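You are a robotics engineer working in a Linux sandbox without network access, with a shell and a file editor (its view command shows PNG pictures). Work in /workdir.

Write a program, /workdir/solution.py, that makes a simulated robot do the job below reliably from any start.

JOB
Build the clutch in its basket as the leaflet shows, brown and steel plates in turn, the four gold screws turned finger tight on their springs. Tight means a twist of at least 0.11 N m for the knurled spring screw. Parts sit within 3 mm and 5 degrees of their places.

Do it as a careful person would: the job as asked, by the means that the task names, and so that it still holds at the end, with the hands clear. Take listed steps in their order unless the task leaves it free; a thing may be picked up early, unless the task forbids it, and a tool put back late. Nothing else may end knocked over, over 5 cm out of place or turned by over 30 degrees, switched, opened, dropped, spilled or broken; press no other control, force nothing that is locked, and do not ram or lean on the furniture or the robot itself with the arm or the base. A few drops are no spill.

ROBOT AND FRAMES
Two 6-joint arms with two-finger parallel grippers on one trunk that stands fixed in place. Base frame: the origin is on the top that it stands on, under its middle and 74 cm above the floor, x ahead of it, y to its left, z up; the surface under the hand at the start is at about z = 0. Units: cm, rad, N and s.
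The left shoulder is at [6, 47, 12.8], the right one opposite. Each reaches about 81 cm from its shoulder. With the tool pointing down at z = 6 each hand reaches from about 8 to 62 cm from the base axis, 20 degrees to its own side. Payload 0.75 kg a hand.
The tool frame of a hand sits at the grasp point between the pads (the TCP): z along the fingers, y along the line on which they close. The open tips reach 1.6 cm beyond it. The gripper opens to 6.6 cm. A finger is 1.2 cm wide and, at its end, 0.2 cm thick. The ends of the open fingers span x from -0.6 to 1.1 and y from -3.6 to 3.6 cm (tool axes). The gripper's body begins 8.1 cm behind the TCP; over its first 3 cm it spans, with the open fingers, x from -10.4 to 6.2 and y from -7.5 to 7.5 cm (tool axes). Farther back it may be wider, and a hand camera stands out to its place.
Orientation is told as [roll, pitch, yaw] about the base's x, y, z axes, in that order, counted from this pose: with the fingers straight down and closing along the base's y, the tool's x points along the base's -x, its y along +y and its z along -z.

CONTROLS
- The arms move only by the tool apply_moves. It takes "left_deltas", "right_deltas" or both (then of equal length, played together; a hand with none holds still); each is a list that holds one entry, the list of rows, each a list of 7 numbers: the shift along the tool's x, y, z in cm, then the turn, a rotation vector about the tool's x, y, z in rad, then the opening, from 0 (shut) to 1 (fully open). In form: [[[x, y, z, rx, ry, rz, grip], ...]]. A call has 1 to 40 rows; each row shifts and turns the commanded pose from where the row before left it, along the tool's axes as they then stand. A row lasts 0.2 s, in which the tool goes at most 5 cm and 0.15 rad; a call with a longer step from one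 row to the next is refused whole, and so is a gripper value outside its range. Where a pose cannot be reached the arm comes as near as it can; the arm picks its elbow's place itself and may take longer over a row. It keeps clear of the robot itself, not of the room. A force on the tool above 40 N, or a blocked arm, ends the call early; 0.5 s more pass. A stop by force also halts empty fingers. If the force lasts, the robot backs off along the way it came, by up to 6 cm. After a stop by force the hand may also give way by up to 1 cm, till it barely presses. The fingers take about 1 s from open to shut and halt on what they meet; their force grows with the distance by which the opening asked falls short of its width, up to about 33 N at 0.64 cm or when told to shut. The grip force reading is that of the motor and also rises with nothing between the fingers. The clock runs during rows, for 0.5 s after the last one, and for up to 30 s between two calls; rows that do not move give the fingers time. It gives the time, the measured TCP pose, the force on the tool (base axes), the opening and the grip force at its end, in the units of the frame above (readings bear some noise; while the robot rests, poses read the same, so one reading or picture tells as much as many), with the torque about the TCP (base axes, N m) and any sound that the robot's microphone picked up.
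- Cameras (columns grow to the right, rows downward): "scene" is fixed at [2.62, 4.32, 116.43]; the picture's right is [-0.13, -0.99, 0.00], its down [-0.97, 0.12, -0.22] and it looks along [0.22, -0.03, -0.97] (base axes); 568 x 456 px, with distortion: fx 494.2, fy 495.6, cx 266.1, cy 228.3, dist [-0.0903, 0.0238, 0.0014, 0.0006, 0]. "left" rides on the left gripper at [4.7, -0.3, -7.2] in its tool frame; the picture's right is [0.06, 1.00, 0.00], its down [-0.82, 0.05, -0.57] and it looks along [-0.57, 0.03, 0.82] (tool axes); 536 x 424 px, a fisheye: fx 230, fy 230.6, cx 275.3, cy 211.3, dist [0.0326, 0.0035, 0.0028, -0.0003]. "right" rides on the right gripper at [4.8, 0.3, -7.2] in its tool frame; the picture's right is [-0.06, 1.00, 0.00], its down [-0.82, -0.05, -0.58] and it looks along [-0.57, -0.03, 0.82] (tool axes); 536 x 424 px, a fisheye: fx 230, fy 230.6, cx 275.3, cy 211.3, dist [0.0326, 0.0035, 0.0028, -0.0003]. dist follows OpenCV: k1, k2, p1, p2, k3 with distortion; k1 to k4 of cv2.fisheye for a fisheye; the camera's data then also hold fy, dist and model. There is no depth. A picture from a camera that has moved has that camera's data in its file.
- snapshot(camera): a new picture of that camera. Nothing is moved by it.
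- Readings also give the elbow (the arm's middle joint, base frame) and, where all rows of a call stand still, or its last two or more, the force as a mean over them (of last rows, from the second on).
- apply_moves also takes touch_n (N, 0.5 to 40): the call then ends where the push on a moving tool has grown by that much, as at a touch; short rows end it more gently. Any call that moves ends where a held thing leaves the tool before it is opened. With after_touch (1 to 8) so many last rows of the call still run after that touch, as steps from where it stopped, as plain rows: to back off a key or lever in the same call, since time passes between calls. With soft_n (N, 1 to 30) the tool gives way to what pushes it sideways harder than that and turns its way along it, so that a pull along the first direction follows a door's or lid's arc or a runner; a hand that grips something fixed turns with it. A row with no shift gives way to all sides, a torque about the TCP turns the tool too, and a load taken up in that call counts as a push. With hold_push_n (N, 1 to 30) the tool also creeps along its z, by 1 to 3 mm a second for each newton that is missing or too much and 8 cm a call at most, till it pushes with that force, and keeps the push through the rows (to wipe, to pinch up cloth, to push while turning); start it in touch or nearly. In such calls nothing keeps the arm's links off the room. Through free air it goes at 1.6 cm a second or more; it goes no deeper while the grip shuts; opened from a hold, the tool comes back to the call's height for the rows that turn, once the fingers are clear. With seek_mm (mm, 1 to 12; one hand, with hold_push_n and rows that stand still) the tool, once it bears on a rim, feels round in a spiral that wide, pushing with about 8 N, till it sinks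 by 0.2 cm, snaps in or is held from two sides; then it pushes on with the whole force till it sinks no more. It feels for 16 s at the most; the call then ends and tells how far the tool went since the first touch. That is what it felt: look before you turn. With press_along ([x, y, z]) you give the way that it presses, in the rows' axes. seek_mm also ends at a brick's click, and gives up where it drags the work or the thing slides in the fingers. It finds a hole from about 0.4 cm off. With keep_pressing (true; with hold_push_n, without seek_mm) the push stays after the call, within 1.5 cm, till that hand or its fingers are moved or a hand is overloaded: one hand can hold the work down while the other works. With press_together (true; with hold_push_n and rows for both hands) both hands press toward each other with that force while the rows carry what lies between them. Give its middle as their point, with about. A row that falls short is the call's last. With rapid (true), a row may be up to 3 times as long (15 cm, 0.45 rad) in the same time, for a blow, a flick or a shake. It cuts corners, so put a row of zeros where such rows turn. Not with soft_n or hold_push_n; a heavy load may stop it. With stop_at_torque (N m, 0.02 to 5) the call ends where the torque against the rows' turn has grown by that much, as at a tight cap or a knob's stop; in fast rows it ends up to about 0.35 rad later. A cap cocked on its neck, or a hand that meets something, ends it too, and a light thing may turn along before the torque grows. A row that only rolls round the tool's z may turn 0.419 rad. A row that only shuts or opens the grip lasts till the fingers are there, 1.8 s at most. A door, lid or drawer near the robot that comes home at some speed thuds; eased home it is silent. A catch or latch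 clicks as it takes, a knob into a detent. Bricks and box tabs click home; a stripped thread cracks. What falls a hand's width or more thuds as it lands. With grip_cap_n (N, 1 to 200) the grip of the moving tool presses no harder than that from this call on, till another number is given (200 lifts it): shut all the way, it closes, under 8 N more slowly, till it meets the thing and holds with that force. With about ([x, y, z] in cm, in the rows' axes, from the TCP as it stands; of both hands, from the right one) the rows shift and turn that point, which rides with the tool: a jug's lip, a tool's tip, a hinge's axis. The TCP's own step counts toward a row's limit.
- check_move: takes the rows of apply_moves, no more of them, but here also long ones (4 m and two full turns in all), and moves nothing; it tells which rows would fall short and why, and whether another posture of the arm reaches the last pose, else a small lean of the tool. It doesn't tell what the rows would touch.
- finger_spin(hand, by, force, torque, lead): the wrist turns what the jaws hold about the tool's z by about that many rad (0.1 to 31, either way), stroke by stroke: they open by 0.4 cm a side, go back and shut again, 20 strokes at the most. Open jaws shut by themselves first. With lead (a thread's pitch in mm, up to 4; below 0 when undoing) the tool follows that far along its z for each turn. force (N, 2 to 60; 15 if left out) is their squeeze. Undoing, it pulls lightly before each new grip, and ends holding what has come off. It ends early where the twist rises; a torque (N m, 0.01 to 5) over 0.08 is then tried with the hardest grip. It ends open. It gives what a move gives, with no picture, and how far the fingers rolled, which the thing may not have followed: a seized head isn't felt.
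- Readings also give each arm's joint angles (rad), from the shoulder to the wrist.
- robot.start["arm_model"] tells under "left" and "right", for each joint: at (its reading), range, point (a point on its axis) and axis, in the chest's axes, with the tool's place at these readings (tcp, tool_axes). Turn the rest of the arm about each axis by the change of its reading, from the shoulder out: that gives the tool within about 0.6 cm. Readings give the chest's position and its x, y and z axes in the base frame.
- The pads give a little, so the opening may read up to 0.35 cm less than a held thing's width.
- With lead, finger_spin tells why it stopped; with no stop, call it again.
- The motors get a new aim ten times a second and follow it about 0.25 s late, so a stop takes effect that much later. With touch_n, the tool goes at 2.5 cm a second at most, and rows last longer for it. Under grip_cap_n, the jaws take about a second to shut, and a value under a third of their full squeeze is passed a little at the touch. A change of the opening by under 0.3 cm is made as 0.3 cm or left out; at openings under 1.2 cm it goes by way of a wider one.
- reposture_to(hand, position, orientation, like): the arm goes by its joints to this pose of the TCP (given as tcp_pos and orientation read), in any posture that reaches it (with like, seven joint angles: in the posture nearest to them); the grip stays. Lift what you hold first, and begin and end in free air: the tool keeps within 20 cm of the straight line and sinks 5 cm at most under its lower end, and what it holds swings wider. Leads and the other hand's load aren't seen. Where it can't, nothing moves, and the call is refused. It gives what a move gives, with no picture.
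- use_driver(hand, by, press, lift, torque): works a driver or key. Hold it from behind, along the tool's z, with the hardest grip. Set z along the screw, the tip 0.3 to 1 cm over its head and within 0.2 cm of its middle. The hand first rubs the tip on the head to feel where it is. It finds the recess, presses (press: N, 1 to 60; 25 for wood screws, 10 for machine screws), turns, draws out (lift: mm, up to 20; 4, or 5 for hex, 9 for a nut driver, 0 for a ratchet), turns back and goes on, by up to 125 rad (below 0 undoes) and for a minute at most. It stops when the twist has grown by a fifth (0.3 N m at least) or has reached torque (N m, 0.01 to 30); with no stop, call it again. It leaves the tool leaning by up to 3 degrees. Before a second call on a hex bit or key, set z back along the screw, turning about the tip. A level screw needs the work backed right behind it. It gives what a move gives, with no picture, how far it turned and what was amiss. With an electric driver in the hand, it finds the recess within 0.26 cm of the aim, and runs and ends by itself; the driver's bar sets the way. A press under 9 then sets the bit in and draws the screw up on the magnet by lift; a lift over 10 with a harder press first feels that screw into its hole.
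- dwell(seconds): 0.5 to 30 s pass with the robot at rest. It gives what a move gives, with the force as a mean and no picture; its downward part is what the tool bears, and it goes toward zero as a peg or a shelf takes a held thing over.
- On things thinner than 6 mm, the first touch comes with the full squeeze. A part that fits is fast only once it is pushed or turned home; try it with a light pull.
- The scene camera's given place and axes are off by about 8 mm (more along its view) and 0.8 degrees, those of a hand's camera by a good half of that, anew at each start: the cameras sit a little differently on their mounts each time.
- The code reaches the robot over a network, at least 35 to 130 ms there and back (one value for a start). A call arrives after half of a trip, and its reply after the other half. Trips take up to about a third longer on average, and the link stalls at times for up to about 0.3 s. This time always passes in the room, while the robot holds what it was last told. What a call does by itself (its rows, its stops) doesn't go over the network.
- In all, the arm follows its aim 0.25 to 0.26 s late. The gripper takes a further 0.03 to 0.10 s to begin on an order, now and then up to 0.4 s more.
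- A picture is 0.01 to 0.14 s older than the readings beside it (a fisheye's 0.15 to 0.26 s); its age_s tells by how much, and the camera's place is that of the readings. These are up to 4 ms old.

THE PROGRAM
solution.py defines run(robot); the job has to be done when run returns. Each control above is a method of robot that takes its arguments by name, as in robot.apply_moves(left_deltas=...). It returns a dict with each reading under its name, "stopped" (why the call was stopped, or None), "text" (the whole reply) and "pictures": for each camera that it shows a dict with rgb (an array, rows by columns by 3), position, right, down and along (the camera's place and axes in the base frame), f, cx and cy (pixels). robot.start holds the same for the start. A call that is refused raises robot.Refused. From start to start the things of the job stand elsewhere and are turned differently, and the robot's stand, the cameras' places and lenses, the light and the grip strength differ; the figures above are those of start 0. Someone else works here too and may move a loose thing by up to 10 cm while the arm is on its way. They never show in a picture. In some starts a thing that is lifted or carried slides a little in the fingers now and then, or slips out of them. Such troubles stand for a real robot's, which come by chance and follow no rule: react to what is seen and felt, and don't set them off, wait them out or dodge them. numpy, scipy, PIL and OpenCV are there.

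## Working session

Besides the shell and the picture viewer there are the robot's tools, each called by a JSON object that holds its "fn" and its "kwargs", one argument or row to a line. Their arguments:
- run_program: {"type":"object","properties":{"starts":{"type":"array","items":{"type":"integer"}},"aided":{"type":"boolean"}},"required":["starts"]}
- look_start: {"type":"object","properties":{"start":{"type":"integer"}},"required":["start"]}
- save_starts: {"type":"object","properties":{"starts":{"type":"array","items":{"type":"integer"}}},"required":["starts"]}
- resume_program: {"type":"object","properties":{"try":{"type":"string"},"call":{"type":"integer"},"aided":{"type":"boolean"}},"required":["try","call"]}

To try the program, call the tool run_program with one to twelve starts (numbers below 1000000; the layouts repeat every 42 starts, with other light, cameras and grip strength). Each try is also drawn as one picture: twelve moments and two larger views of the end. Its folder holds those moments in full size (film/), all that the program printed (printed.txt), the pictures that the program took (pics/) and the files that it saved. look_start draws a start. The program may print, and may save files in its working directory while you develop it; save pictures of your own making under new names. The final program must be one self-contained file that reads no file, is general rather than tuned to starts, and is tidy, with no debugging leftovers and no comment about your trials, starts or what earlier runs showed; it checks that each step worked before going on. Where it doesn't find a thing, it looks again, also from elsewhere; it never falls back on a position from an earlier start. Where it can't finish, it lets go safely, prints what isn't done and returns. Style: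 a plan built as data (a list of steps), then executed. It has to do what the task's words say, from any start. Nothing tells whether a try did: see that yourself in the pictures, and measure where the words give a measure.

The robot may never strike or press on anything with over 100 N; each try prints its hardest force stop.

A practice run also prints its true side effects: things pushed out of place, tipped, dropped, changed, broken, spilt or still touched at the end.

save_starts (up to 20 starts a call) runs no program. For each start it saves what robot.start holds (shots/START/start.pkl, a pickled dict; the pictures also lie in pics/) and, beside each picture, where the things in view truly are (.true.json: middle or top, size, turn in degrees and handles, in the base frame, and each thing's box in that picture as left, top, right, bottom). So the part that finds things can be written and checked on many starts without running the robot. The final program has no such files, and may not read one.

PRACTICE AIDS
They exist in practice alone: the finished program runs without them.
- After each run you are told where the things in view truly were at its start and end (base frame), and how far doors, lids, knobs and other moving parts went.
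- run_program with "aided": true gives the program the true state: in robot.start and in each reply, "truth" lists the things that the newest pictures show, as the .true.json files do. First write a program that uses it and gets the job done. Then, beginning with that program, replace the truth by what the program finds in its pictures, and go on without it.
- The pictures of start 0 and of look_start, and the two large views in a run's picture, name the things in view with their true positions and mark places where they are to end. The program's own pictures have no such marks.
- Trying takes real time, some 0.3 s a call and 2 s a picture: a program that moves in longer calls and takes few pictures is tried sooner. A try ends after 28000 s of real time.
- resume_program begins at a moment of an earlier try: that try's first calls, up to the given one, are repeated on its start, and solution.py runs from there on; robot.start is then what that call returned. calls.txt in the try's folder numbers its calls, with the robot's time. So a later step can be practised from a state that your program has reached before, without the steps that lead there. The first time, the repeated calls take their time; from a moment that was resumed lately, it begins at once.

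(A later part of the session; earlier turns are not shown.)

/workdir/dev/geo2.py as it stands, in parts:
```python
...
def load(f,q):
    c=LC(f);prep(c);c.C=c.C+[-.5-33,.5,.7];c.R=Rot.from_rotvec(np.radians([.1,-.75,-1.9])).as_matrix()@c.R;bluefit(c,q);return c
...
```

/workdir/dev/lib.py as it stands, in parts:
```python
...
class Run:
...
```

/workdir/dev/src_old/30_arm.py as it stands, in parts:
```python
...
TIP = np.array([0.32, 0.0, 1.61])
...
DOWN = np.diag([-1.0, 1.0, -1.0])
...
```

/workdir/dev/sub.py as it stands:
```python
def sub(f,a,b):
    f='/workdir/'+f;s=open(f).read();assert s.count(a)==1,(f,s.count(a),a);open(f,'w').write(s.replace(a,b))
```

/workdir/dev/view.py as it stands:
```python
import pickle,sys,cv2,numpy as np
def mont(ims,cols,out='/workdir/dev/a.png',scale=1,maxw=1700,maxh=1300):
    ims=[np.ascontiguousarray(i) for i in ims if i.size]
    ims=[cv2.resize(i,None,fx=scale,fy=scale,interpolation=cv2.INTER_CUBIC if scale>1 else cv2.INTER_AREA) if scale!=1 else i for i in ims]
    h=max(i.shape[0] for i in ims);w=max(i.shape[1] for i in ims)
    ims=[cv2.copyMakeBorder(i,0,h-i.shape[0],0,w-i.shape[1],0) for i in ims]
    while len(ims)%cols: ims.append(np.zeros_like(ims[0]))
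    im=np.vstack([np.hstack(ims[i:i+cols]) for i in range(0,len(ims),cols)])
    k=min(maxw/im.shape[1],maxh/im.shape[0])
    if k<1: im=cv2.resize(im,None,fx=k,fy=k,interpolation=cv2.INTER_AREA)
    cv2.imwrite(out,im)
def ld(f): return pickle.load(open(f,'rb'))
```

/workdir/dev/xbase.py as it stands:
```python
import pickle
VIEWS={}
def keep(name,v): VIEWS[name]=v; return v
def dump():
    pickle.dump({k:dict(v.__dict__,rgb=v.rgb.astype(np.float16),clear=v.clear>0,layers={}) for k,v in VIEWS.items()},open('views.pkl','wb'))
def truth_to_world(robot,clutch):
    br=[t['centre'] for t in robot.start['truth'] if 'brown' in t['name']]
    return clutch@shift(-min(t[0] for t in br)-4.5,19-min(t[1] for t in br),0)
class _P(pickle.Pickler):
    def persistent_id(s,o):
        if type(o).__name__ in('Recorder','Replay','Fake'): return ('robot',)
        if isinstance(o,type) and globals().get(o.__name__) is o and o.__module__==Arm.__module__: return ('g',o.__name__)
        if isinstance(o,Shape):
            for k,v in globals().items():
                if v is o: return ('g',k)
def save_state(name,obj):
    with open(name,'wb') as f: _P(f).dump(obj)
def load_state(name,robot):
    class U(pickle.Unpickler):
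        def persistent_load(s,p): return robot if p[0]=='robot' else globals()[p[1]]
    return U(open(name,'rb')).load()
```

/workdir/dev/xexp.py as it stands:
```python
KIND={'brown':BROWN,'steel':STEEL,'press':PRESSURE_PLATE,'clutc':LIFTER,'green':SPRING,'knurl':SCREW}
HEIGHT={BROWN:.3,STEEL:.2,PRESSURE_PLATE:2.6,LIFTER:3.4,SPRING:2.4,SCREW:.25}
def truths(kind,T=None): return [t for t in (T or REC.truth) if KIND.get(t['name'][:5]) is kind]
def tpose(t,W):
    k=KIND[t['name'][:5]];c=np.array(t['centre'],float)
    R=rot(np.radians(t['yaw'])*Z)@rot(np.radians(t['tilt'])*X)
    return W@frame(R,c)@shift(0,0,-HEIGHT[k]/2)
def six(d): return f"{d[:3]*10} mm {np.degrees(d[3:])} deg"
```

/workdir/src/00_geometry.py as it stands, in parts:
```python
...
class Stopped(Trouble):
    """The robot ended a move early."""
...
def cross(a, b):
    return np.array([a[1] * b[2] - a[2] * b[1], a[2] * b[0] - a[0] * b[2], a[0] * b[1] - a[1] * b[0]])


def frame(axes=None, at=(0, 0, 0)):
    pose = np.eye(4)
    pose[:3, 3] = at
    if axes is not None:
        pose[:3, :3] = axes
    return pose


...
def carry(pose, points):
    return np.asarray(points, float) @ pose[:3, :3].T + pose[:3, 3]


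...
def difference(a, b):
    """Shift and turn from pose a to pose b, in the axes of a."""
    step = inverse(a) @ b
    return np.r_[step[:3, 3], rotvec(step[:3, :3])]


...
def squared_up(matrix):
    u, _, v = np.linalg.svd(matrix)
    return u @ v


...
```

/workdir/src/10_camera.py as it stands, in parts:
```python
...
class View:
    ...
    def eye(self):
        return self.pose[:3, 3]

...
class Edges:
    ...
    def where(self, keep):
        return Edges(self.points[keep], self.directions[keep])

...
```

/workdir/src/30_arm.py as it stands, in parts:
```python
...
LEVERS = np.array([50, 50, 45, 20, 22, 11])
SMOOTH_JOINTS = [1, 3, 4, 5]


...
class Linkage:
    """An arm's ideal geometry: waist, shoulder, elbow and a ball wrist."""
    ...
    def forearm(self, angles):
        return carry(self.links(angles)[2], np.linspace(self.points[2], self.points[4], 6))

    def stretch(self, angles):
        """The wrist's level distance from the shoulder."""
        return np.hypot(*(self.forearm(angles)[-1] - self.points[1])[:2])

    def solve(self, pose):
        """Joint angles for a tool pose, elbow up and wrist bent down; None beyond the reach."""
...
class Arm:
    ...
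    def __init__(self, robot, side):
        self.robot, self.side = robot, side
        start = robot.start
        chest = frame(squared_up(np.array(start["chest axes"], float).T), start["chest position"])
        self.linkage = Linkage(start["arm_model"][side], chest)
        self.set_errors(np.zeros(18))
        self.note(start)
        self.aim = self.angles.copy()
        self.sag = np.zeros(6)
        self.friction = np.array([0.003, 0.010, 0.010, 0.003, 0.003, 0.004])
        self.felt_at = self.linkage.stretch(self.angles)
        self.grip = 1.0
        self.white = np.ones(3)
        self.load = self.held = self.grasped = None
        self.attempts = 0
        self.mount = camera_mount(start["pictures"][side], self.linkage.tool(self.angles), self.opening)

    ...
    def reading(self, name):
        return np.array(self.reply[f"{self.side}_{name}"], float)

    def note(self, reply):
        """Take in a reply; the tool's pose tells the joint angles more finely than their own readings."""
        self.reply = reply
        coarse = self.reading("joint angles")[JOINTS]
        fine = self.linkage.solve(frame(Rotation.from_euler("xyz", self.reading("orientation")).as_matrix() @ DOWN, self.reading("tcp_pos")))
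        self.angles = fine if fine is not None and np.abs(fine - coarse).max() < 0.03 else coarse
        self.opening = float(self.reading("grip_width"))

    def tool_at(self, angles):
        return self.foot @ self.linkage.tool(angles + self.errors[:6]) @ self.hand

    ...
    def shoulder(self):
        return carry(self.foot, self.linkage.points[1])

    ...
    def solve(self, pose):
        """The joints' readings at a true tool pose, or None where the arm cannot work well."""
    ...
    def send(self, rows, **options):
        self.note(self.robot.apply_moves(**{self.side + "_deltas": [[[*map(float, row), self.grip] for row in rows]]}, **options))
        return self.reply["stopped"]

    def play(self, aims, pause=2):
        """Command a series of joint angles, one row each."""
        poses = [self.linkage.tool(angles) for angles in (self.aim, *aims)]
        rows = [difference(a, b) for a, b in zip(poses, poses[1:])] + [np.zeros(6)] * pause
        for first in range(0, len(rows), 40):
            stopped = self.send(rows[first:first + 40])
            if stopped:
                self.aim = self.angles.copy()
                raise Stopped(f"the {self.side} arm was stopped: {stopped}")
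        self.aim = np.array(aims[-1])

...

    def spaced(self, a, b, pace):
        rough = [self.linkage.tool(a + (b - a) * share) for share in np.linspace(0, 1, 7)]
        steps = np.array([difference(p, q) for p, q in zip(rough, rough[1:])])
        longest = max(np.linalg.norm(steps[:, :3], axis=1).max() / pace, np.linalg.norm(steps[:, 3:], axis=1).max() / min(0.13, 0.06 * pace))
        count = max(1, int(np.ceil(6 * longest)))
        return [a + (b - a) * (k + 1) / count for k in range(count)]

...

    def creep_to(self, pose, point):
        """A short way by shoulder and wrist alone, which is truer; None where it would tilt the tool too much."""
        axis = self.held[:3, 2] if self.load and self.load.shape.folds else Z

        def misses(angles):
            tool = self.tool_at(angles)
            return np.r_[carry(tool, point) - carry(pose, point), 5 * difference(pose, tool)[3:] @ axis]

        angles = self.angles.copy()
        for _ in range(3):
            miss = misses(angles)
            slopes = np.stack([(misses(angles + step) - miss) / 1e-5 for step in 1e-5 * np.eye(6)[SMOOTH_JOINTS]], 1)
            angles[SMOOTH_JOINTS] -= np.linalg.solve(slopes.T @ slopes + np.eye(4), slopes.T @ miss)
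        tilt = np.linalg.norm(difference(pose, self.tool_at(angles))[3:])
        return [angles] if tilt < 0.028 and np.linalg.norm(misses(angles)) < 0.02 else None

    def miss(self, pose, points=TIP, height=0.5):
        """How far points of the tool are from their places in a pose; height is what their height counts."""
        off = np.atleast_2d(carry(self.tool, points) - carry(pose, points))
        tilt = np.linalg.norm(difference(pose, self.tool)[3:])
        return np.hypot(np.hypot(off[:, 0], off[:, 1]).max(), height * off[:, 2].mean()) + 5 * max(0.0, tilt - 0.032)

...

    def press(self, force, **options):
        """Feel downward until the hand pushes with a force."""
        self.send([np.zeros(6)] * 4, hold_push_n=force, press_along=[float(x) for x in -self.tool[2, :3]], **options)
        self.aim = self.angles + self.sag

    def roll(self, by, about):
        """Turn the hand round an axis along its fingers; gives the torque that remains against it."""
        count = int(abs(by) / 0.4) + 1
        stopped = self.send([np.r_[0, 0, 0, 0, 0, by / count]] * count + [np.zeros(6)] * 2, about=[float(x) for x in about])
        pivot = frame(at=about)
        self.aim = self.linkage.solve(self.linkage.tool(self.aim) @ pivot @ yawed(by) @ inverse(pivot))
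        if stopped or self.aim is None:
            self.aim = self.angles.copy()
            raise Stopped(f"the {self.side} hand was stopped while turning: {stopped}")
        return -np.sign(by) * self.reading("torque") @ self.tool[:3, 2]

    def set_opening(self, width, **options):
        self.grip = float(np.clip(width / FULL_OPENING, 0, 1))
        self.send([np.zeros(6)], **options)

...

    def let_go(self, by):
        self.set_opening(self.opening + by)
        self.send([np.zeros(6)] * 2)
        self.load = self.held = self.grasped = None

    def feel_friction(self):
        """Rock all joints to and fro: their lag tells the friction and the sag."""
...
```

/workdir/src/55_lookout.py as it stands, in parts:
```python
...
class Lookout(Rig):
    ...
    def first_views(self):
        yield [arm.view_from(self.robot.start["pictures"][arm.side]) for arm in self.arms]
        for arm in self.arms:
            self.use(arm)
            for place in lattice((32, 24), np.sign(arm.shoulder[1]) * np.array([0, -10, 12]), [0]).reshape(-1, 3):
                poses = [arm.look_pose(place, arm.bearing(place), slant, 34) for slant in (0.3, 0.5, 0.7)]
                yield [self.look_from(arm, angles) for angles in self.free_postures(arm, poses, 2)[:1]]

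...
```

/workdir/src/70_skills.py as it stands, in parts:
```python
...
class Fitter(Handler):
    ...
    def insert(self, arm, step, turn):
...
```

```bash
cd /workdir; ls runs | tail -20; tail -n 120 runs/023*/log.txt | cut -c1-230; cat dev/rec.py
```

```text
009_start0
010_start0
011_start0
012_start0
013_start0
014_start0
015_start0
016_start0
017_start0
018_start37
019_start19
019_start30
019_start7
020_start0
021_start0
022_start0
023_start0
024_start0
024_start1
024_start7
[1011 v66] PICK screw right [ 18.4 -16.9   0.8] slope 0.01 upper False table False open 2.2
[1014 v67] spot (0.1 0.0 1.0 mm|-0.1 -0.1 0.0) 0.94 n78 truth err [ 0.8  0.1 -0.1] tilt 180/180 yaw 103
[1019 v67] grasp right w 0.37 of 0.58 miss (0.1 -0.4 0.2 mm|-0.1 0.9 -0.5)
[1021 v68] hold (0.8 0.1 -0.5 mm|0.2 -1.7 -0.0) w 0.37 [9] max 0.86 n59 truth err [ 0.8  0.5 -0.7] tilt 179/178 yaw 100
[1021 v68] HAND OVER at [20. 10. 24.] axis [-0.7  0.7  0. ]
[1023 v69] hold (-0.6 -0.6 -1.0 mm|-1.0 0.6 -0.1) w 0.37 [9] max 0.82 n55 truth err [-0.6 -0.9  1.1] tilt 91/91 yaw 44
[1027 v70] spot (1.0 0.3 -0.2 mm|-1.3 1.8 0.0) 0.89 n63 truth err [-0.8 -0.3  1.6] tilt 91/91 yaw 44
[1029 v71] spot (-0.1 0.5 -0.7 mm|-0.0 0.3 0.0) 0.89 n63 truth err [-0.1 -0.6  1.2] tilt 91/91 yaw 44
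[1037 v71] grasp left w 1.43 of 1.62 miss (2.5 -0.1 -0.2 mm|-0.2 1.0 -0.1)
[1042 v72] hold (0.2 0.1 0.1 mm|-0.1 -1.4 -0.0) w 1.43 [9] max 0.79 n55 truth err [-0.1 -1.5  1.2] tilt 91/92 yaw 44
[1042 v72] INSERT left slope 0.13
[1044 v73] hold (0.5 0.0 -0.9 mm|-1.4 3.0 0.0) w 1.43 [9] max 0.87 n54 truth err [-0.  -0.8  0.4] tilt 2/4 yaw -140
[1044 v73]  clutch (-0.5 0.0 -0.2 mm|0.1 0.1 -0.0) 0.97 n157 part at (-4.8 3.0 125.3 mm|4.0 -0.2 0.3)
[1051 v74] hold (-0.3 0.0 0.3 mm|1.1 0.7 -0.1) w 1.43 [9] max 0.76 n54 truth err [-0.1 -1.3  1. ] tilt 2/1 yaw -140
[1051 v74]  clutch (-0.2 -0.2 -0.2 mm|-0.0 0.0 0.0) 0.92 n114 part at (0.7 -1.2 105.9 mm|0.7 0.3 -0.1)
[1056 v75] hold (-0.2 0.0 0.4 mm|0.0 -2.3 0.1) w 1.43 [9] max 0.80 n55 truth err [-0.2 -1.   0.9] tilt 1/1 yaw -139
[1056 v75]  clutch (-0.0 -0.2 -0.1 mm|0.1 0.1 0.1) 0.89 n121 part at (0.3 -0.5 106.8 mm|-1.1 0.1 0.3)
[1063 v76] hold (-0.1 -0.0 -0.0 mm|0.3 0.9 -0.1) w 1.43 [9] max 0.74 n54 truth err [ 0.3 -0.2  0.7] tilt 1/1 yaw -140
[1063 v76]  clutch (0.0 -0.4 -0.0 mm|-0.0 0.0 0.0) 0.95 n128 part at (-0.8 2.1 107.5 mm|0.3 0.8 -0.0)
[1070 v77] hold (-0.0 0.1 0.1 mm|-0.4 -0.1 -0.1) w 1.43 [9] max 0.87 n55 truth err [-0.6 -0.7  1.4] tilt 2/1 yaw -139
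[1070 v77]  clutch (-0.2 -0.1 -0.2 mm|0.0 0.1 -0.0) 0.90 n122 part at (-0.6 -0.4 106.3 mm|-0.4 0.6 -0.1)
[1074 v78] hold (0.1 0.0 -0.1 mm|-0.4 0.2 0.1) w 1.43 [9] max 0.87 n55 truth err [-0.3 -0.6  0.3] tilt 1/0 yaw -139
[1074 v78]  clutch (-0.2 -0.4 -0.4 mm|0.0 0.1 0.0) 0.92 n120 part at (0.3 0.0 105.4 mm|0.1 0.1 0.3)
[1077 v78] press (1.6 0.1 5.0 mm|0.4 -2.0 -0.2) t: 1796.7 left_tcp_pos: [30.57, -2.54, 11.95] left_orientation: [0.021, -0.147, -1.075] left_force: [5.1, -10.7, 4.9] left_mean force: [0.04, -0.25, 9.76] left_torque: [0.15, 0.1, -0
[1078 v79] hold (1.7 -0.4 2.1 mm|0.7 -2.5 0.3) w 1.43 [9] max 0.83 n54 truth err [ 0.5 -0.8 -0. ] tilt 0/1 yaw -135
[1078 v79]  clutch (0.2 -0.3 -0.2 mm|-0.0 0.1 -0.0) 0.94 n108 part at (-0.2 0.5 98.9 mm|-1.2 0.1 0.5)
[1078 v79] lowered True
[1083 v80]  clutch (-0.3 -0.1 -0.1 mm|0.1 0.2 0.0) 0.95 n177
[1083 v80] settled (0.1 0.2 1.1 mm|1.1 -0.4 -0.0) 0.84 0.84 n62 truth err [-0.1 -0.2  1.1] tilt 0/1 yaw -135
[1083 v80] ===== tightening screw 3 t 1803.7 cpu 24
[1087 v81]  clutch (-0.5 -0.4 -0.4 mm|0.0 0.1 -0.0) 0.86 n179
[1094 v81] TROUBLE the fingers missed tightening screw 3 in ['run', 'g', 'carry_out', 'advance', 'tighten'] 0.84 0.84 n62
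[1100 v82]  clutch (-0.5 -0.3 -0.5 mm|-0.2 0.2 0.1) 0.87 n143
[1103 v82] TROUBLE the right arm was stopped: stopped in row 5 (right hand): the force on the tool passed its limit at 40 N (the readings are from after the stop); the commanded pose is now the measured one in ['advance', 'tighten
[1109 v83]  clutch (-0.5 -0.4 -0.6 mm|-0.1 0.1 0.1) 0.91 n176
[1114 v83] roll 5.2 torque 0.079 w 1.45 q6 2.59 moved [ 0.2 -0.3 -0.8] 
[1117 v83] roll -5.2 torque 0.079 w 2.75 q6 -2.58 moved [-0.7  0.8 -9.2] 
[1118 v84]  clutch (-0.6 -0.4 -0.6 mm|-0.0 0.2 0.1) 0.88 n138
[1124 v84] roll 5.2 torque 0.121 w 1.45 q6 2.60 moved [ 0.6 -0.2 -0.5] 
[1127 v84] roll -5.2 torque 0.090 w 2.75 q6 -2.58 moved [0.6 0.4 0. ] 
[1128 v85]  clutch (-0.8 -0.2 -0.5 mm|0.0 0.2 0.0) 0.88 n165
[1131 v85] roll 5.2 torque 0.111 w 1.43 q6 2.60 moved [-0.3 -0.3 -0.5] 
[1134 v85] roll -5.2 torque 0.130 w 2.74 q6 -2.58 moved [ 1.1 -0.3  0.1] 
[1135 v86]  clutch (-0.4 -0.2 -0.6 mm|0.0 0.1 0.1) 0.86 n164
[1140 v86] roll 5.2 torque 0.120 w 1.43 q6 2.59 moved [-0.4 -0.  -0.4] 
[1143 v86] roll -5.2 torque 0.060 w 2.74 q6 -2.59 moved [-0.6  0.5 -5.4] 
[1144 v87]  clutch (-0.4 -0.2 -0.5 mm|0.0 0.1 0.1) 0.84 n142
[1149 v87] roll 5.2 torque 0.149 w 1.43 q6 2.59 moved [-0.9  0.5 -0.4] 
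[1152 v87] roll -5.2 torque 0.131 w 2.74 q6 -2.59 moved [0.5 0.5 1. ] 
[1153 v88]  clutch (-0.5 -0.4 -0.5 mm|-0.1 0.1 0.0) 0.92 n167
[1159 v88] roll 5.2 torque 0.122 w 1.72 q6 2.58 moved [ 1.4 -1.  -1. ] 
[1162 v88] roll -5.2 torque 0.109 w 3.03 q6 -2.60 moved [ -1.   -0.7 -10.5] 
[1163 v89]  clutch (-0.5 -0.3 -0.4 mm|0.1 0.1 -0.0) 0.82 n135
[1168 v89] roll 5.2 torque 0.109 w 1.43 q6 2.60 moved [-0.1  0.2 -0.6] 
[1171 v89] roll -5.2 torque 0.080 w 2.74 q6 -2.59 moved [0.8 0.4 0.5] 
[1172 v90]  clutch (-0.5 -0.1 -0.4 mm|0.1 0.2 0.0) 0.93 n161
[1176 v90] roll 5.2 torque 0.210 w 1.43 q6 2.58 moved [-0.1  0.2 -0.3] 
[1179 v90] roll -5.2 torque 0.100 w 2.74 q6 -2.59 moved [ 1.  -1.  -4.6] 
[1180 v91]  clutch (-0.5 -0.2 -0.6 mm|-0.1 0.1 -0.0) 0.87 n144
[1187 v91] TROUBLE the right hand was stopped while turning: stopped in row 6 (right hand): the held thing left the tool; the commanded pose is now the measured one in ['carry_out', 'advance', 'tighten', 'g', 'roll'] 0.84 0.84 n62
[1193 v92]  clutch (-0.3 -0.3 -0.4 mm|-0.0 0.0 0.1) 0.93 n175
[1199 v92] roll 5.2 torque 0.230 w 1.43 q6 2.59 moved [ 0.3  2.3 -0.1] 
[1203 v92] roll -5.2 torque 0.090 w 2.74 q6 -2.59 moved [ 2.1 -0.1  1.2] 
[1204 v92] ===== screw 4 t 2005.2 cpu 26
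[1208 v94] locate screw [ 26.4 -42.8   0.9] score 0.95 truth err [ 3.2 -0.9  1.7] tilt 180/180 yaw 59
[1208 v94] route 8.6 hand_to_hand
[1208 v94] PICK screw right [ 26.4 -42.8   0.9] slope 0.01 upper False table False open 2.2
[1211 v95] spot (-0.1 -0.5 -0.5 mm|0.0 0.2 0.0) 0.95 n77 truth err [ 3.3 -1.4  2.2] tilt 180/180 yaw 59
[1217 v95] grasp right w 0.37 of 0.58 miss (0.1 -0.4 -0.0 mm|0.2 0.4 0.3)
[1219 v96] hold (1.4 0.1 -1.6 mm|-1.4 -1.4 -0.0) w 0.37 [9] max 0.71 n59 truth err [ 4.5 -1.6 -0.1] tilt 179/177 yaw 59
[1219 v96] HAND OVER at [20. 10. 24.] axis [-0.7  0.7  0. ]
[1221 v97] hold (0.1 -0.3 -0.2 mm|1.1 -0.0 0.2) w 0.36 [9] max 0.78 n58 truth err [-1.3  1.8  0.8] tilt 90/90 yaw 47
[1226 v98] spot (0.3 -0.2 -2.1 mm|-0.8 -0.8 0.0) 0.87 n67 truth err [ 0.1 -0.8  0.6] tilt 90/89 yaw 47
[1228 v99] spot (-0.3 0.3 0.7 mm|0.0 -0.1 0.0) 0.85 n67 truth err [-0.2 -0.1  1.9] tilt 90/89 yaw 47
[1233 v99] grasp left w 1.45 of 1.62 miss (0.4 0.1 -0.3 mm|0.0 -0.1 -0.0)
[1238 v100] hold (0.6 0.0 -0.8 mm|0.5 -1.1 -0.1) w 1.45 [9] max 0.89 n60 truth err [ 0.1 -0.6  1.2] tilt 90/91 yaw 47
[1238 v100] INSERT left slope 0.32
[1240 v101] hold (-0.3 -0.1 0.6 mm|0.7 0.5 -0.2) w 1.45 [9] max 0.82 n60 truth err [0.2 0.5 1.6] tilt 2/2 yaw 142
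[1240 v101]  clutch (0.1 0.0 -0.2 mm|-0.0 -0.1 0.0) 0.92 n125 part at (7.3 4.4 113.6 mm|1.3 -1.6 1.6)
[1247 v102] hold (0.2 -0.0 -0.4 mm|-0.2 0.1 0.0) w 1.43 [9] max 0.81 n61 truth err [0.6 0.2 0.6] tilt 1/0 yaw 140
[1247 v102]  clutch (0.1 -0.0 -0.2 mm|0.0 -0.1 0.1) 0.85 n109 part at (0.2 1.3 105.5 mm|0.4 0.2 -0.2)
[1254 v103] hold (-0.1 0.0 0.1 mm|-0.3 -0.0 0.1) w 1.43 [9] max 0.79 n61 truth err [-0.1  0.3  0.9] tilt 1/1 yaw 140
[1254 v103]  clutch (0.0 0.1 -0.3 mm|-0.2 -0.1 0.1) 0.90 n105 part at (-0.4 1.3 105.8 mm|0.4 1.1 0.0)
[1258 v104] hold (0.0 -0.0 -0.0 mm|0.1 0.2 0.0) w 1.43 [9] max 0.79 n60 truth err [ 0.2 -0.5  1. ] tilt 1/1 yaw 140
[1258 v104]  clutch (0.1 0.0 -0.2 mm|0.1 -0.1 0.1) 0.90 n112 part at (0.4 0.5 106.0 mm|-0.4 0.9 -0.3)
[1261 v104] press (2.0 0.9 2.7 mm|-0.5 -1.9 -0.1) t: 2110.2 left_tcp_pos: [34.44, -2.45, 12.29] left_orientation: [-0.009, -0.38, -1.065] left_force: [-0.2, 1.2, -0.5] left_mean force: [0.59, -2.45, 9.37] left_torque: [0.07, -0.21
[1262 v105] hold (1.8 -0.2 0.4 mm|0.4 0.4 -0.0) w 1.43 [9] max 0.75 n61 truth err [ 1.3 -1.7 -0.3] tilt 0/2 yaw 134
[1262 v105]  clutch (0.1 -0.1 -0.2 mm|-0.1 -0.0 -0.0) 0.90 n94 part at (0.2 -2.2 98.6 mm|-2.3 0.2 0.1)
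[1262 v105] lowered False
[1264 v106] hold (-0.9 0.2 1.3 mm|-0.3 -2.3 0.0) w 1.43 [9] max 0.83 n59 truth err [-0.1 -0.2  0.3] tilt 1/1 yaw 134
[1264 v106]  clutch (-0.1 -0.1 -0.2 mm|0.1 -0.0 0.0) 0.92 n117 part at (-0.0 0.1 109.3 mm|0.4 0.6 -0.2)
[1271 v107] hold (0.0 -0.1 -0.1 mm|-0.1 0.2 0.1) w 1.43 [9] max 0.88 n61 truth err [ 0.2 -0.9  0.1] tilt 1/1 yaw 134
[1271 v107]  clutch (0.2 -0.2 -0.0 mm|-0.1 -0.2 0.0) 0.93 n117 part at (0.6 -1.3 106.8 mm|1.0 0.6 -0.1)
[1278 v108] hold (0.1 -0.2 -0.2 mm|0.9 0.3 -0.2) w 1.43 [9] max 0.78 n61 truth err [ 0.7 -0.8  0.5] tilt 1/1 yaw 135
[1278 v108]  clutch (0.1 -0.2 -0.0 mm|-0.0 0.0 0.1) 0.92 n106 part at (1.1 0.9 106.3 mm|0.3 -1.2 0.4)
[1281 v109] hold (-0.1 0.0 0.3 mm|0.2 -0.3 -0.1) w 1.43 [9] max 0.81 n60 truth err [1.1 0.3 0.2] tilt 1/1 yaw 135
[1281 v109]  clutch (0.2 0.3 -0.2 mm|0.1 0.0 0.0) 0.96 n107 part at (-0.0 0.2 107.1 mm|0.4 -1.1 0.4)
[1284 v109] press (0.5 -0.3 1.2 mm|-0.4 -2.6 -0.0) t: 2151.5 left_tcp_pos: [34.36, -2.49, 12.27] left_orientation: [0.007, -0.405, -1.063] left_force: [10.1, -16.5, 6.6] left_mean force: [-1.16, 1.75, 9.38] left_torque: [0.21, 0.0
[1285 v110] hold (0.6 0.0 -0.7 mm|-0.8 0.4 0.2) w 1.43 [9] max 0.76 n61 truth err [ 0.9 -1.7 -0.3] tilt 0/2 yaw 136
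[1285 v110]  clutch (-0.2 -0.4 -0.3 mm|-0.1 -0.1 0.1) 0.91 n93 part at (0.3 -2.0 98.7 mm|-1.9 -0.5 0.4)
[1285 v110] lowered True
[1288 v110] TROUBLE the left arm fell short of its aim in ['g', 'insert', 'rise', 'move', 'follow'] [9] max 0.76 n61
[1338 v134] loose [] fixtures ['Leaflet', 'Rest', 'Rest', 'Rest', 'Rest', 'Rest', 'Rack']
[1338 v134] TROUBLE no screw is to be seen in ['run', 'g', 'carry_out', 'advance', 'fetch'] [9] max 0.76 n61
[1388 v158] loose [] fixtures ['Leaflet', 'Rest', 'Rest', 'Rest', 'Rest', 'Rest', 'Rack']
[1388 v158] TROUBLE no screw is to be seen in ['run', 'g', 'carry_out', 'advance', 'fetch'] [9] max 0.76 n61
[1438 v182] loose [] fixtures ['Leaflet', 'Rest', 'Rest', 'Rest', 'Rest', 'Rest', 'Rack']
[1438 v182] TROUBLE no screw is to be seen in ['run', 'g', 'carry_out', 'advance', 'fetch'] [9] max 0.76 n61
[1488 v206] loose [] fixtures ['Leaflet', 'Rest', 'Rest', 'Rest', 'Rest', 'Rest', 'Rack']
[1488 v206] TROUBLE no screw is to be seen in ['run', 'g', 'carry_out', 'advance', 'fetch'] [9] max 0.76 n61
[1538 v230] loose [] fixtures ['Leaflet', 'Rest', 'Rest', 'Rest', 'Rest', 'Rest', 'Rack']
[1538 v230] TROUBLE no screw is to be seen in ['run', 'g', 'carry_out', 'advance', 'fetch'] [9] max 0.76 n61
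[1588 v254] loose [] fixtures ['Leaflet', 'Rest', 'Rest', 'Rest', 'Rest', 'Rest', 'Rack']
[1588 v254] TROUBLE no screw is to be seen in ['run', 'g', 'carry_out', 'advance', 'fetch'] [9] max 0.76 n61
[1638 v278] loose [] fixtures ['Leaflet', 'Rest', 'Rest', 'Rest', 'Rest', 'Rest', 'Rack']
[1638 v278] TROUBLE no screw is to be seen in ['run', 'g', 'carry_out', 'advance', 'fetch'] [9] max 0.76 n61
[1688 v302] loose [] fixtures ['Leaflet', 'Rest', 'Rest', 'Rest', 'Rest', 'Rest', 'Rack']
[1688 v302] TROUBLE no screw is to be seen in ['run', 'g', 'carry_out', 'advance', 'fetch'] [9] max 0.76 n61
[1688 v302] TROUBLE gave up on screw 4 in ['<module>', 'run', 'run', 'g', 'carry_out'] [9] max 0.76 n61
[1689 v302] END t 2784.5
# ---- dev recorder
import pickle as _pk, time as _time
class Recorder:
    def __init__(s,robot):
        s._r=robot; s.start=robot.start; s.Refused=robot.Refused; s.log=[]; s.truth=robot.start.get('truth'); s.t=0
    @staticmethod
    def pack(r):
        r=dict(r)
        if r.get('pictures'):
            r['pictures']={k:{**p,'rgb':cv2.imencode('.png',p['rgb'])[1]} for k,p in r['pictures'].items()}
        return r
    def __getattr__(s,name):
        def call(**kw):
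            try: r=getattr(s._r,name)(**kw)
            except s.Refused as e:
                s.log.append((name,kw,str(e))); raise
            s.log.append((name,kw,s.pack(r))); s.t=r.get('t',s.t)
            if r.get('truth'): s.truth=r['truth']
            return r
        return call
    def save(s): _pk.dump((s.pack(s.start),s.log),open('rec.pkl','wb'))
_run=run
def run(robot):
    global REC
    np.set_printoptions(precision=2,suppress=True,linewidth=170)
    REC=r=Recorder(robot)
    try: _run(r)
    finally: r.save(); print('calls',len(r.log),'pics',sum(l[0]=='snapshot' for l in r.log),'cpu',round(_time.process_time()))
```

```bash
cd /workdir/dev; cat > t7.py <<'E'
from lib import *
for d in ('023','022'):
  R=Run(d)
  for i,(n,k,r) in enumerate(R.log):
    if 'hold_push_n' in k:
        print(d,i,{a:b for a,b in k.items() if 'deltas' not in a},'stopped:',r['stopped']);print('   ',' | '.join(l for l in r['text'].split('\n') if not l.startswith(('left_','right_','chest'))));print([x for x in r if not x.startswith(('left','right'))])
st,log=ld(glob.glob('/workdir/runs/024_start0*')[0]+'/rec.pkl')
for n,k,r in log:
    if n=='reposture_to': print(r['text'][:900]);break
E
python t7.py
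```

```text
023 79 {'hold_push_n': 6, 'press_along': [0.09835943390547672, 0.0017274365300509614, 0.9951494549688651], 'seek_mm': 3} stopped: stopped in row 4 (left hand): it sank and bears again, or is held from two sides; the commanded pose is now the measured one
    t: 952.0 | left joints allow a turn about the tool's z of: [2.967, -2.967] | the left tool went since the first touch: [0.02, -0.06, -0.24] | stopped in row 4 (left hand): it sank and bears again, or is held from two sides; the commanded pose is now the measured one
['stopped', 'text', 't', 'the left tool went since the first touch', 'chest position', 'chest axes', 'stopped in row 4 (left hand)', 'truth', 'pictures']
023 358 {'hold_push_n': 6, 'press_along': [0.1505449551521893, -0.001996970779926713, 0.9886011473723512], 'seek_mm': 3} stopped: None
    t: 1434.0 | right joints allow a turn about the tool's z of: [2.967, -2.967] | the right tool went since the first touch: [0.16, 0.28, -0.45]
['stopped', 'text', 't', 'the right tool went since the first touch', 'chest position', 'chest axes', 'truth', 'pictures']
023 570 {'hold_push_n': 6, 'press_along': [0.07466897260378438, -0.01903761131312942, 0.9970266364976342], 'seek_mm': 3} stopped: stopped in row 4 (left hand): it sank and bears again, or is held from two sides; the commanded pose is now the measured one
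    t: 1796.7 | left joints allow a turn about the tool's z of: [2.967, -2.967] | the left tool went since the first touch: [-0.14, 0.28, -0.52] | stopped in row 4 (left hand): it sank and bears again, or is held from two sides; the commanded pose is now the measured one
['stopped', 'text', 't', 'the left tool went since the first touch', 'chest position', 'chest axes', 'stopped in row 4 (left hand)', 'truth', 'pictures']
023 754 {'hold_push_n': 6, 'press_along': [0.30463765397646875, 0.03250127055224024, 0.9519136343136411], 'seek_mm': 3} stopped: stopped in row 4 (left hand): it sank and bears again, or is held from two sides; the commanded pose is now the measured one
    t: 2110.2 | left joints allow a turn about the tool's z of: [2.967, -2.967] | the left tool went since the first touch: [-0.05, 0.23, -0.33] | stops so far: 1, the hardest at 40 N | stopped in row 4 (left hand): it sank and bears again, or is held from two sides; the commanded pose is now the measured one
['stopped', 'text', 't', 'the left tool went since the first touch', 'chest position', 'chest axes', 'stops so far', 'stopped in row 4 (left hand)', 'truth', 'pictures']
023 777 {'hold_push_n': 6, 'press_along': [0.3171814250246153, 0.01598080199568335, 0.9482302239366395], 'seek_mm': 3} stopped: None
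    t: 2151.5 | left joints allow a turn about the tool's z of: [2.967, -2.967] | the left tool went since the first touch: [-0.02, 0.02, -0.05] | stops so far: 1, the hardest at 40 N
['stopped', 'text', 't', 'the left tool went since the first touch', 'chest position', 'chest axes', 'stops so far', 'truth', 'pictures']
022 205 {'hold_push_n': 6, 'press_along': [0.048391024572119024, 0.005664262799727318, 0.9988124072456235], 'seek_mm': 3} stopped: stopped in row 4 (left hand): it sank and bears again, or is held from two sides; the commanded pose is now the measured one
    t: 917.8 | left joints allow a turn about the tool's z of: [2.967, -2.967] | the left tool went since the first touch: [0.16, -0.14, -0.39] | stopped in row 4 (left hand): it sank and bears again, or is held from two sides; the commanded pose is now the measured one
['stopped', 'text', 't', 'the left tool went since the first touch', 'chest position', 'chest axes', 'stopped in row 4 (left hand)', 'truth', 'pictures']
022 232 {'hold_push_n': 6, 'press_along': [0.11762873466158544, -0.024174802401053738, 0.9927633452695488], 'seek_mm': 3} stopped: None
    t: 961.7 | left joints allow a turn about the tool's z of: [2.967, -2.967] | the left tool went since the first touch: [0.04, -0.06, -0.11]
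['stopped', 'text', 't', 'the left tool went since the first touch', 'chest position', 'chest axes', 'truth', 'pictures']
022 244 {'hold_push_n': 6, 'press_along': [0.07354825185785711, -0.0037551959763444617, 0.9972845898497746], 'seek_mm': 3} stopped: None
    t: 990.4 | left joints allow a turn about the tool's z of: [2.967, -2.967] | the left tool went since the first touch: [0.02, -0.05, -0.04]
['stopped', 'text', 't', 'the left tool went since the first touch', 'chest position', 'chest axes', 'truth', 'pictures']
022 277 {'hold_push_n': 6, 'press_along': [0.02487156132388556, -0.001572493129839527, 0.999689418120783], 'seek_mm': 3} stopped: stopped in row 4 (left hand): it sank and bears again, or is held from two sides; the commanded pose is now the measured one
    t: 1036.2 | left joints allow a turn about the tool's z of: [2.618, -3.316] | the left tool went since the first touch: [0.06, -0.14, -0.24] | stopped in row 4 (left hand): it sank and bears again, or is held from two sides; the commanded pose is now the measured one
['stopped', 'text', 't', 'the left tool went since the first touch', 'chest position', 'chest axes', 'stopped in row 4 (left hand)', 'truth', 'pictures']
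022 285 {'hold_push_n': 6, 'press_along': [-0.00020276102235612827, 0.00709646375697019, 0.9999747992275176], 'seek_mm': 3} stopped: None
    t: 1060.3 | left joints allow a turn about the tool's z of: [2.618, -3.316] | the left tool went since the first touch: [0.01, -0.02, -0.01]
['stopped', 'text', 't', 'the left tool went since the first touch', 'chest position', 'chest axes', 'truth', 'pictures']
022 302 {'hold_push_n': 6, 'press_along': [-0.07153603988149358, 0.024641357880771708, 0.9971335910899131], 'seek_mm': 3} stopped: None
    t: 1095.2 | left joints allow a turn about the tool's z of: [2.618, -3.316] | the left tool went since the first touch: [-0.01, 0.02, -0.04]
['stopped', 'text', 't', 'the left tool went since the first touch', 'chest position', 'chest axes', 'truth', 'pictures']
t: 0.9
left_tcp_pos: [31.63, 15.76, 28.31]
left_orientation: [0.014, 0.012, -0.004]
left_force: [5.6, -7.3, 7.0]
left_torque: [0.12, 0.06, 0.01]
left_grip_width: 6.6
left_gripper_force: 0.0
left_joint angles: [0.883, 0.195, 0.0, 1.133, 0.002, 1.833, 0.88]
left_elbow: [13.42, 38.0, 41.1]
right_tcp_pos: [32.69, -12.93, 24.76]
right_orientation: [-0.019, 0.014, 0.007]
right_force: [-5.8, -6.5, -4.0]
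right_torque: [0.03, -0.08, -0.06]
right_grip_width: 6.6
right_gripper_force: 0.0
right_joint angles: [0.906, 0.284, 0.0, 1.126, 0.0, 1.756, 0.897]
right_elbow: [14.74, -35.89, 39.91]
chest position: [-0.01, -0.01, 12.8]
chest axes: [[1.0, 0.0, 0.0], [0.0, 1.0, 0.0], [0.0, 0.0, 1.0]]
```

```bash
cd /workdir/dev; cat sub.py; cat > e1.py <<'E'
from sub import sub
import os; os.chdir('/workdir')
f='src/30_arm.py'
sub(f,'''SMOOTH_JOINTS = [1, 3, 4, 5]
''','''SMOOTH_JOINTS, WRIST_JOINTS = [1, 3, 4, 5], [3, 4]
SAG = np.array([0, 0.0115, 0.0135, 0.031, 0.007, 0])
FRICTION, LOADED_FRICTION = np.array([0.0046, 0.001, 0.001, 0.0023, 0.0027, 0.0043]), np.array([0, 0.0074, 0.0068, 0, 0, 0])
MOST_TRIM = 0.009
''')
sub(f,'''    def stretch(self, angles):
        """The wrist's level distance from the shoulder."""
        return np.hypot(*(self.forearm(angles)[-1] - self.points[1])[:2])
''','''    def lags(self, angles):
        """By how much each joint trails its aim: from the weight beyond it, and from its friction."""
        links = self.links(angles)
        places = np.array([carry(link, point) for link, point in zip(links, self.points)])
        axes = np.array([link[:3, :3] @ axis for link, axis in zip(links, self.axes)])
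        masses = (places[2], 0.3 * (np.arange(6) < 2)), (places[4], 0.5 * (np.arange(6) < 3)), ((links[-1] @ self.rest_tool)[:3, 3], 0.4)
        moments = sum(mass * np.cross(axes, place - places)[:, 2] for place, mass in masses) / 30
        return SAG * moments, FRICTION + LOADED_FRICTION * np.abs(moments)
''')
sub(f,'''        self.aim = self.angles.copy()
        self.sag = np.zeros(6)
        self.friction = np.array([0.003, 0.010, 0.010, 0.003, 0.003, 0.004])
        self.felt_at = self.linkage.stretch(self.angles)
''','''        self.aim, self.trim, self.anchored = self.angles, np.zeros(6), False
''')
s=open(f).read()
a=s.index('    def play(self');b=s.index('    def spaced(')
s=s[:a]+'''    def anchor(self):
        """Name the commanded pose outright where it is not known; rows only ever add to it."""
        self.aim, self.trim = self.angles + self.linkage.lags(self.angles)[0], np.zeros(6)
        pose = self.linkage.tool(self.aim)
        orientation = Rotation.from_matrix(pose[:3, :3] @ DOWN).as_euler("xyz")
        try:
            self.note(self.robot.reposture_to(hand=self.side, position=pose[:3, 3].tolist(), orientation=orientation.tolist(),
                                              like=np.insert(self.aim, 2, 0).tolist()))
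            self.anchored = not self.reply["stopped"]
        except self.robot.Refused:
            self.anchored = False

    def play(self, aims):
        """Command a series of joint angles, one row each."""
        poses = [self.linkage.tool(angles) for angles in (self.aim, *aims)]
        rows = [difference(a, b) for a, b in zip(poses, poses[1:])] + [np.zeros(6)] * 2
        for first in range(0, len(rows), 40):
            stopped = self.send(rows[first:first + 40])
            if stopped:
                self.anchored = False
                raise Stopped(f"the {self.side} arm was stopped: {stopped}")
        self.aim = aims[-1]

    def follow(self, path, pace=4.0):
        """Go through joint postures, leading each joint by its sag and its friction; pace is in cm a row."""
        if not self.anchored:
            self.anchor()
        aims, last = [self.aim], self.angles
        for angles in path:
            sag, friction = self.linkage.lags(angles)
            lead = friction * np.sign(angles - last) * (np.abs(angles - last) > 0.0006)
            taken_up = last + self.linkage.lags(last)[0] + self.trim + lead
            if np.abs(taken_up - aims[-1]).max() > 0.004 and np.abs(angles - last).max() > 0.02:
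                aims += self.spaced(aims[-1], taken_up, 4.0)
            aims += self.spaced(aims[-1], angles + sag + self.trim + lead, pace)
            began, last = last, angles
        self.play(aims[1:])
        lag = self.aim - self.angles - sag
        if np.abs(lag).max() > 0.08:
            self.anchored = False
            raise Stopped(f"the {self.side} arm fell short of its aim")
        moved = (self.angles - began) * np.sign(lead) > 0.002
        trim = np.where(moved, 0.6 * self.trim + 0.4 * (lag - lead), np.clip(self.trim, lag - friction, lag + friction))
        self.trim = np.clip(trim, -MOST_TRIM, MOST_TRIM)

    def relax(self):
        """Aim at where the arm is, so that it pushes on nothing."""
        self.trim = np.zeros(6)
        self.follow([self.angles])

'''+s[b:]
a=s.index('    def creep_to(');b=s.index('    def miss(')
s=s[:a]+'''    @staticmethod
    def adjusted(angles, joints, misses):
        """A posture in which some joints are turned so that misses(angles) become least."""
        angles = angles.copy()
        for _ in range(3):
            miss = misses(angles)
            slopes = np.stack([(misses(angles + step) - miss) / 1e-5 for step in 1e-5 * np.eye(6)[joints]], 1)
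            angles[joints] -= np.linalg.solve(slopes.T @ slopes + np.eye(len(joints)), slopes.T @ miss)
        return angles

    def creep_to(self, pose, point):
        """A short way by shoulder and wrist alone, which is truer; None where it would tilt the tool too much."""
        axis = self.held[:3, 2] if self.load and self.load.shape.folds else Z

        def misses(angles):
            tool = self.tool_at(angles)
            return np.r_[carry(tool, point) - carry(pose, point), 5 * difference(pose, tool)[3:] @ axis]

        angles = self.adjusted(self.angles, SMOOTH_JOINTS, misses)
        tilt = np.linalg.norm(difference(pose, self.tool_at(angles))[3:])
        return [angles] if tilt < 0.028 and np.linalg.norm(misses(angles)) < 0.02 else None

'''+s[b:]
a=s.index('    def press(');b=s.index('    def set_opening(')
s=s[:a]+'''    def press(self, force, **options):
        """Feel downward until the hand pushes with a force, then ease off."""
        self.send([np.zeros(6)] * 4, hold_push_n=force, press_along=(-self.tool[2, :3]).tolist(), **options)
        self.anchor()

    def wind(self, by, place):
        """Roll the hand by its wrist alone, the finger tips staying over a place; gives the torque that remains against it."""
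        axis = self.linkage.tool(self.angles)[:3, 2]
        roll = np.eye(6)[5] * np.sign(self.linkage.axes[5] @ self.linkage.rest_tool[:3, 2])
        self.follow([self.adjusted(self.angles + turn * roll, WRIST_JOINTS, lambda angles: (carry(self.tool_at(angles), TIP) - place)[:2])
                     for turn in np.linspace(0, by, 2 + int(abs(by) / 0.25))[1:]])
        torques = [self.reading("torque")]
        for _ in range(2):
            self.send([np.zeros(6)])
            torques.append(self.reading("torque"))
        return -np.sign(by) * np.mean(torques, 0) @ axis

'''+s[b:]
a=s.index('    def let_go(')
s=s[:a]+'''    def let_go(self, by):
        self.relax()
        self.set_opening(self.opening + by)
        self.load = self.held = self.grasped = None
        self.send([np.zeros(6)] * 2)
'''
open(f,'w').write(s)
sub('src/55_lookout.py','''        for arm in self.arms:
            arm.feel_friction()
''','')
E
python e1.py; cat > t7.py <<'E'
from lib import *
exec(open('t6.py').read().split('for d in')[0])
for d in sorted(glob.glob('/workdir/runs/024*')):
  start,_=ld(d+'/rec.pkl');O=ld(d+'/lags.pkl')
  chest=frame(squared_up(np.array(start["chest axes"],float).T),start["chest position"])
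  for s,D in O.items():
    L=Linkage(start['arm_model'][s],chest)
    r=np.array([(a-q-L.lags(q)[0]-sg*L.lags(q)[1]) for a,q,sg,*_ in D])*1000
    print(s,r.mean(0),r.std(0),L.axes[5]@L.rest_tool[:3,2])
E
python t7.py
```

```text
def sub(f,a,b):
    f='/workdir/'+f;s=open(f).read();assert s.count(a)==1,(f,s.count(a),a);open(f,'w').write(s.replace(a,b))
left [ 1.271 -0.484  1.154  0.996  1.309  1.644] [2.498 2.317 2.519 1.838 2.396 3.232] -0.99999969630581
right [-0.698  1.429 -0.131 -0.543  0.278  0.045] [2.484 2.401 3.56  1.833 3.174 3.394] 0.9999996761827314
left [ 1.37  -0.426  1.084  0.75   0.9    0.026] [2.74  2.034 3.051 1.982 2.723 3.623] -0.9999996850360506
right [ 0.869  0.316  0.75  -0.521  0.168  2.118] [2.663 2.242 2.795 2.393 2.344 3.555] 0.9999996456116806
left [ 0.862 -0.332  1.758  2.124  1.105  0.82 ] [2.635 1.908 2.52  1.893 2.667 3.61 ] -0.9999996853338773
right [-0.302  0.078  1.877 -0.866 -0.427  0.866] [1.999 1.997 2.556 1.991 2.254 2.765] 0.9999996813975457
```

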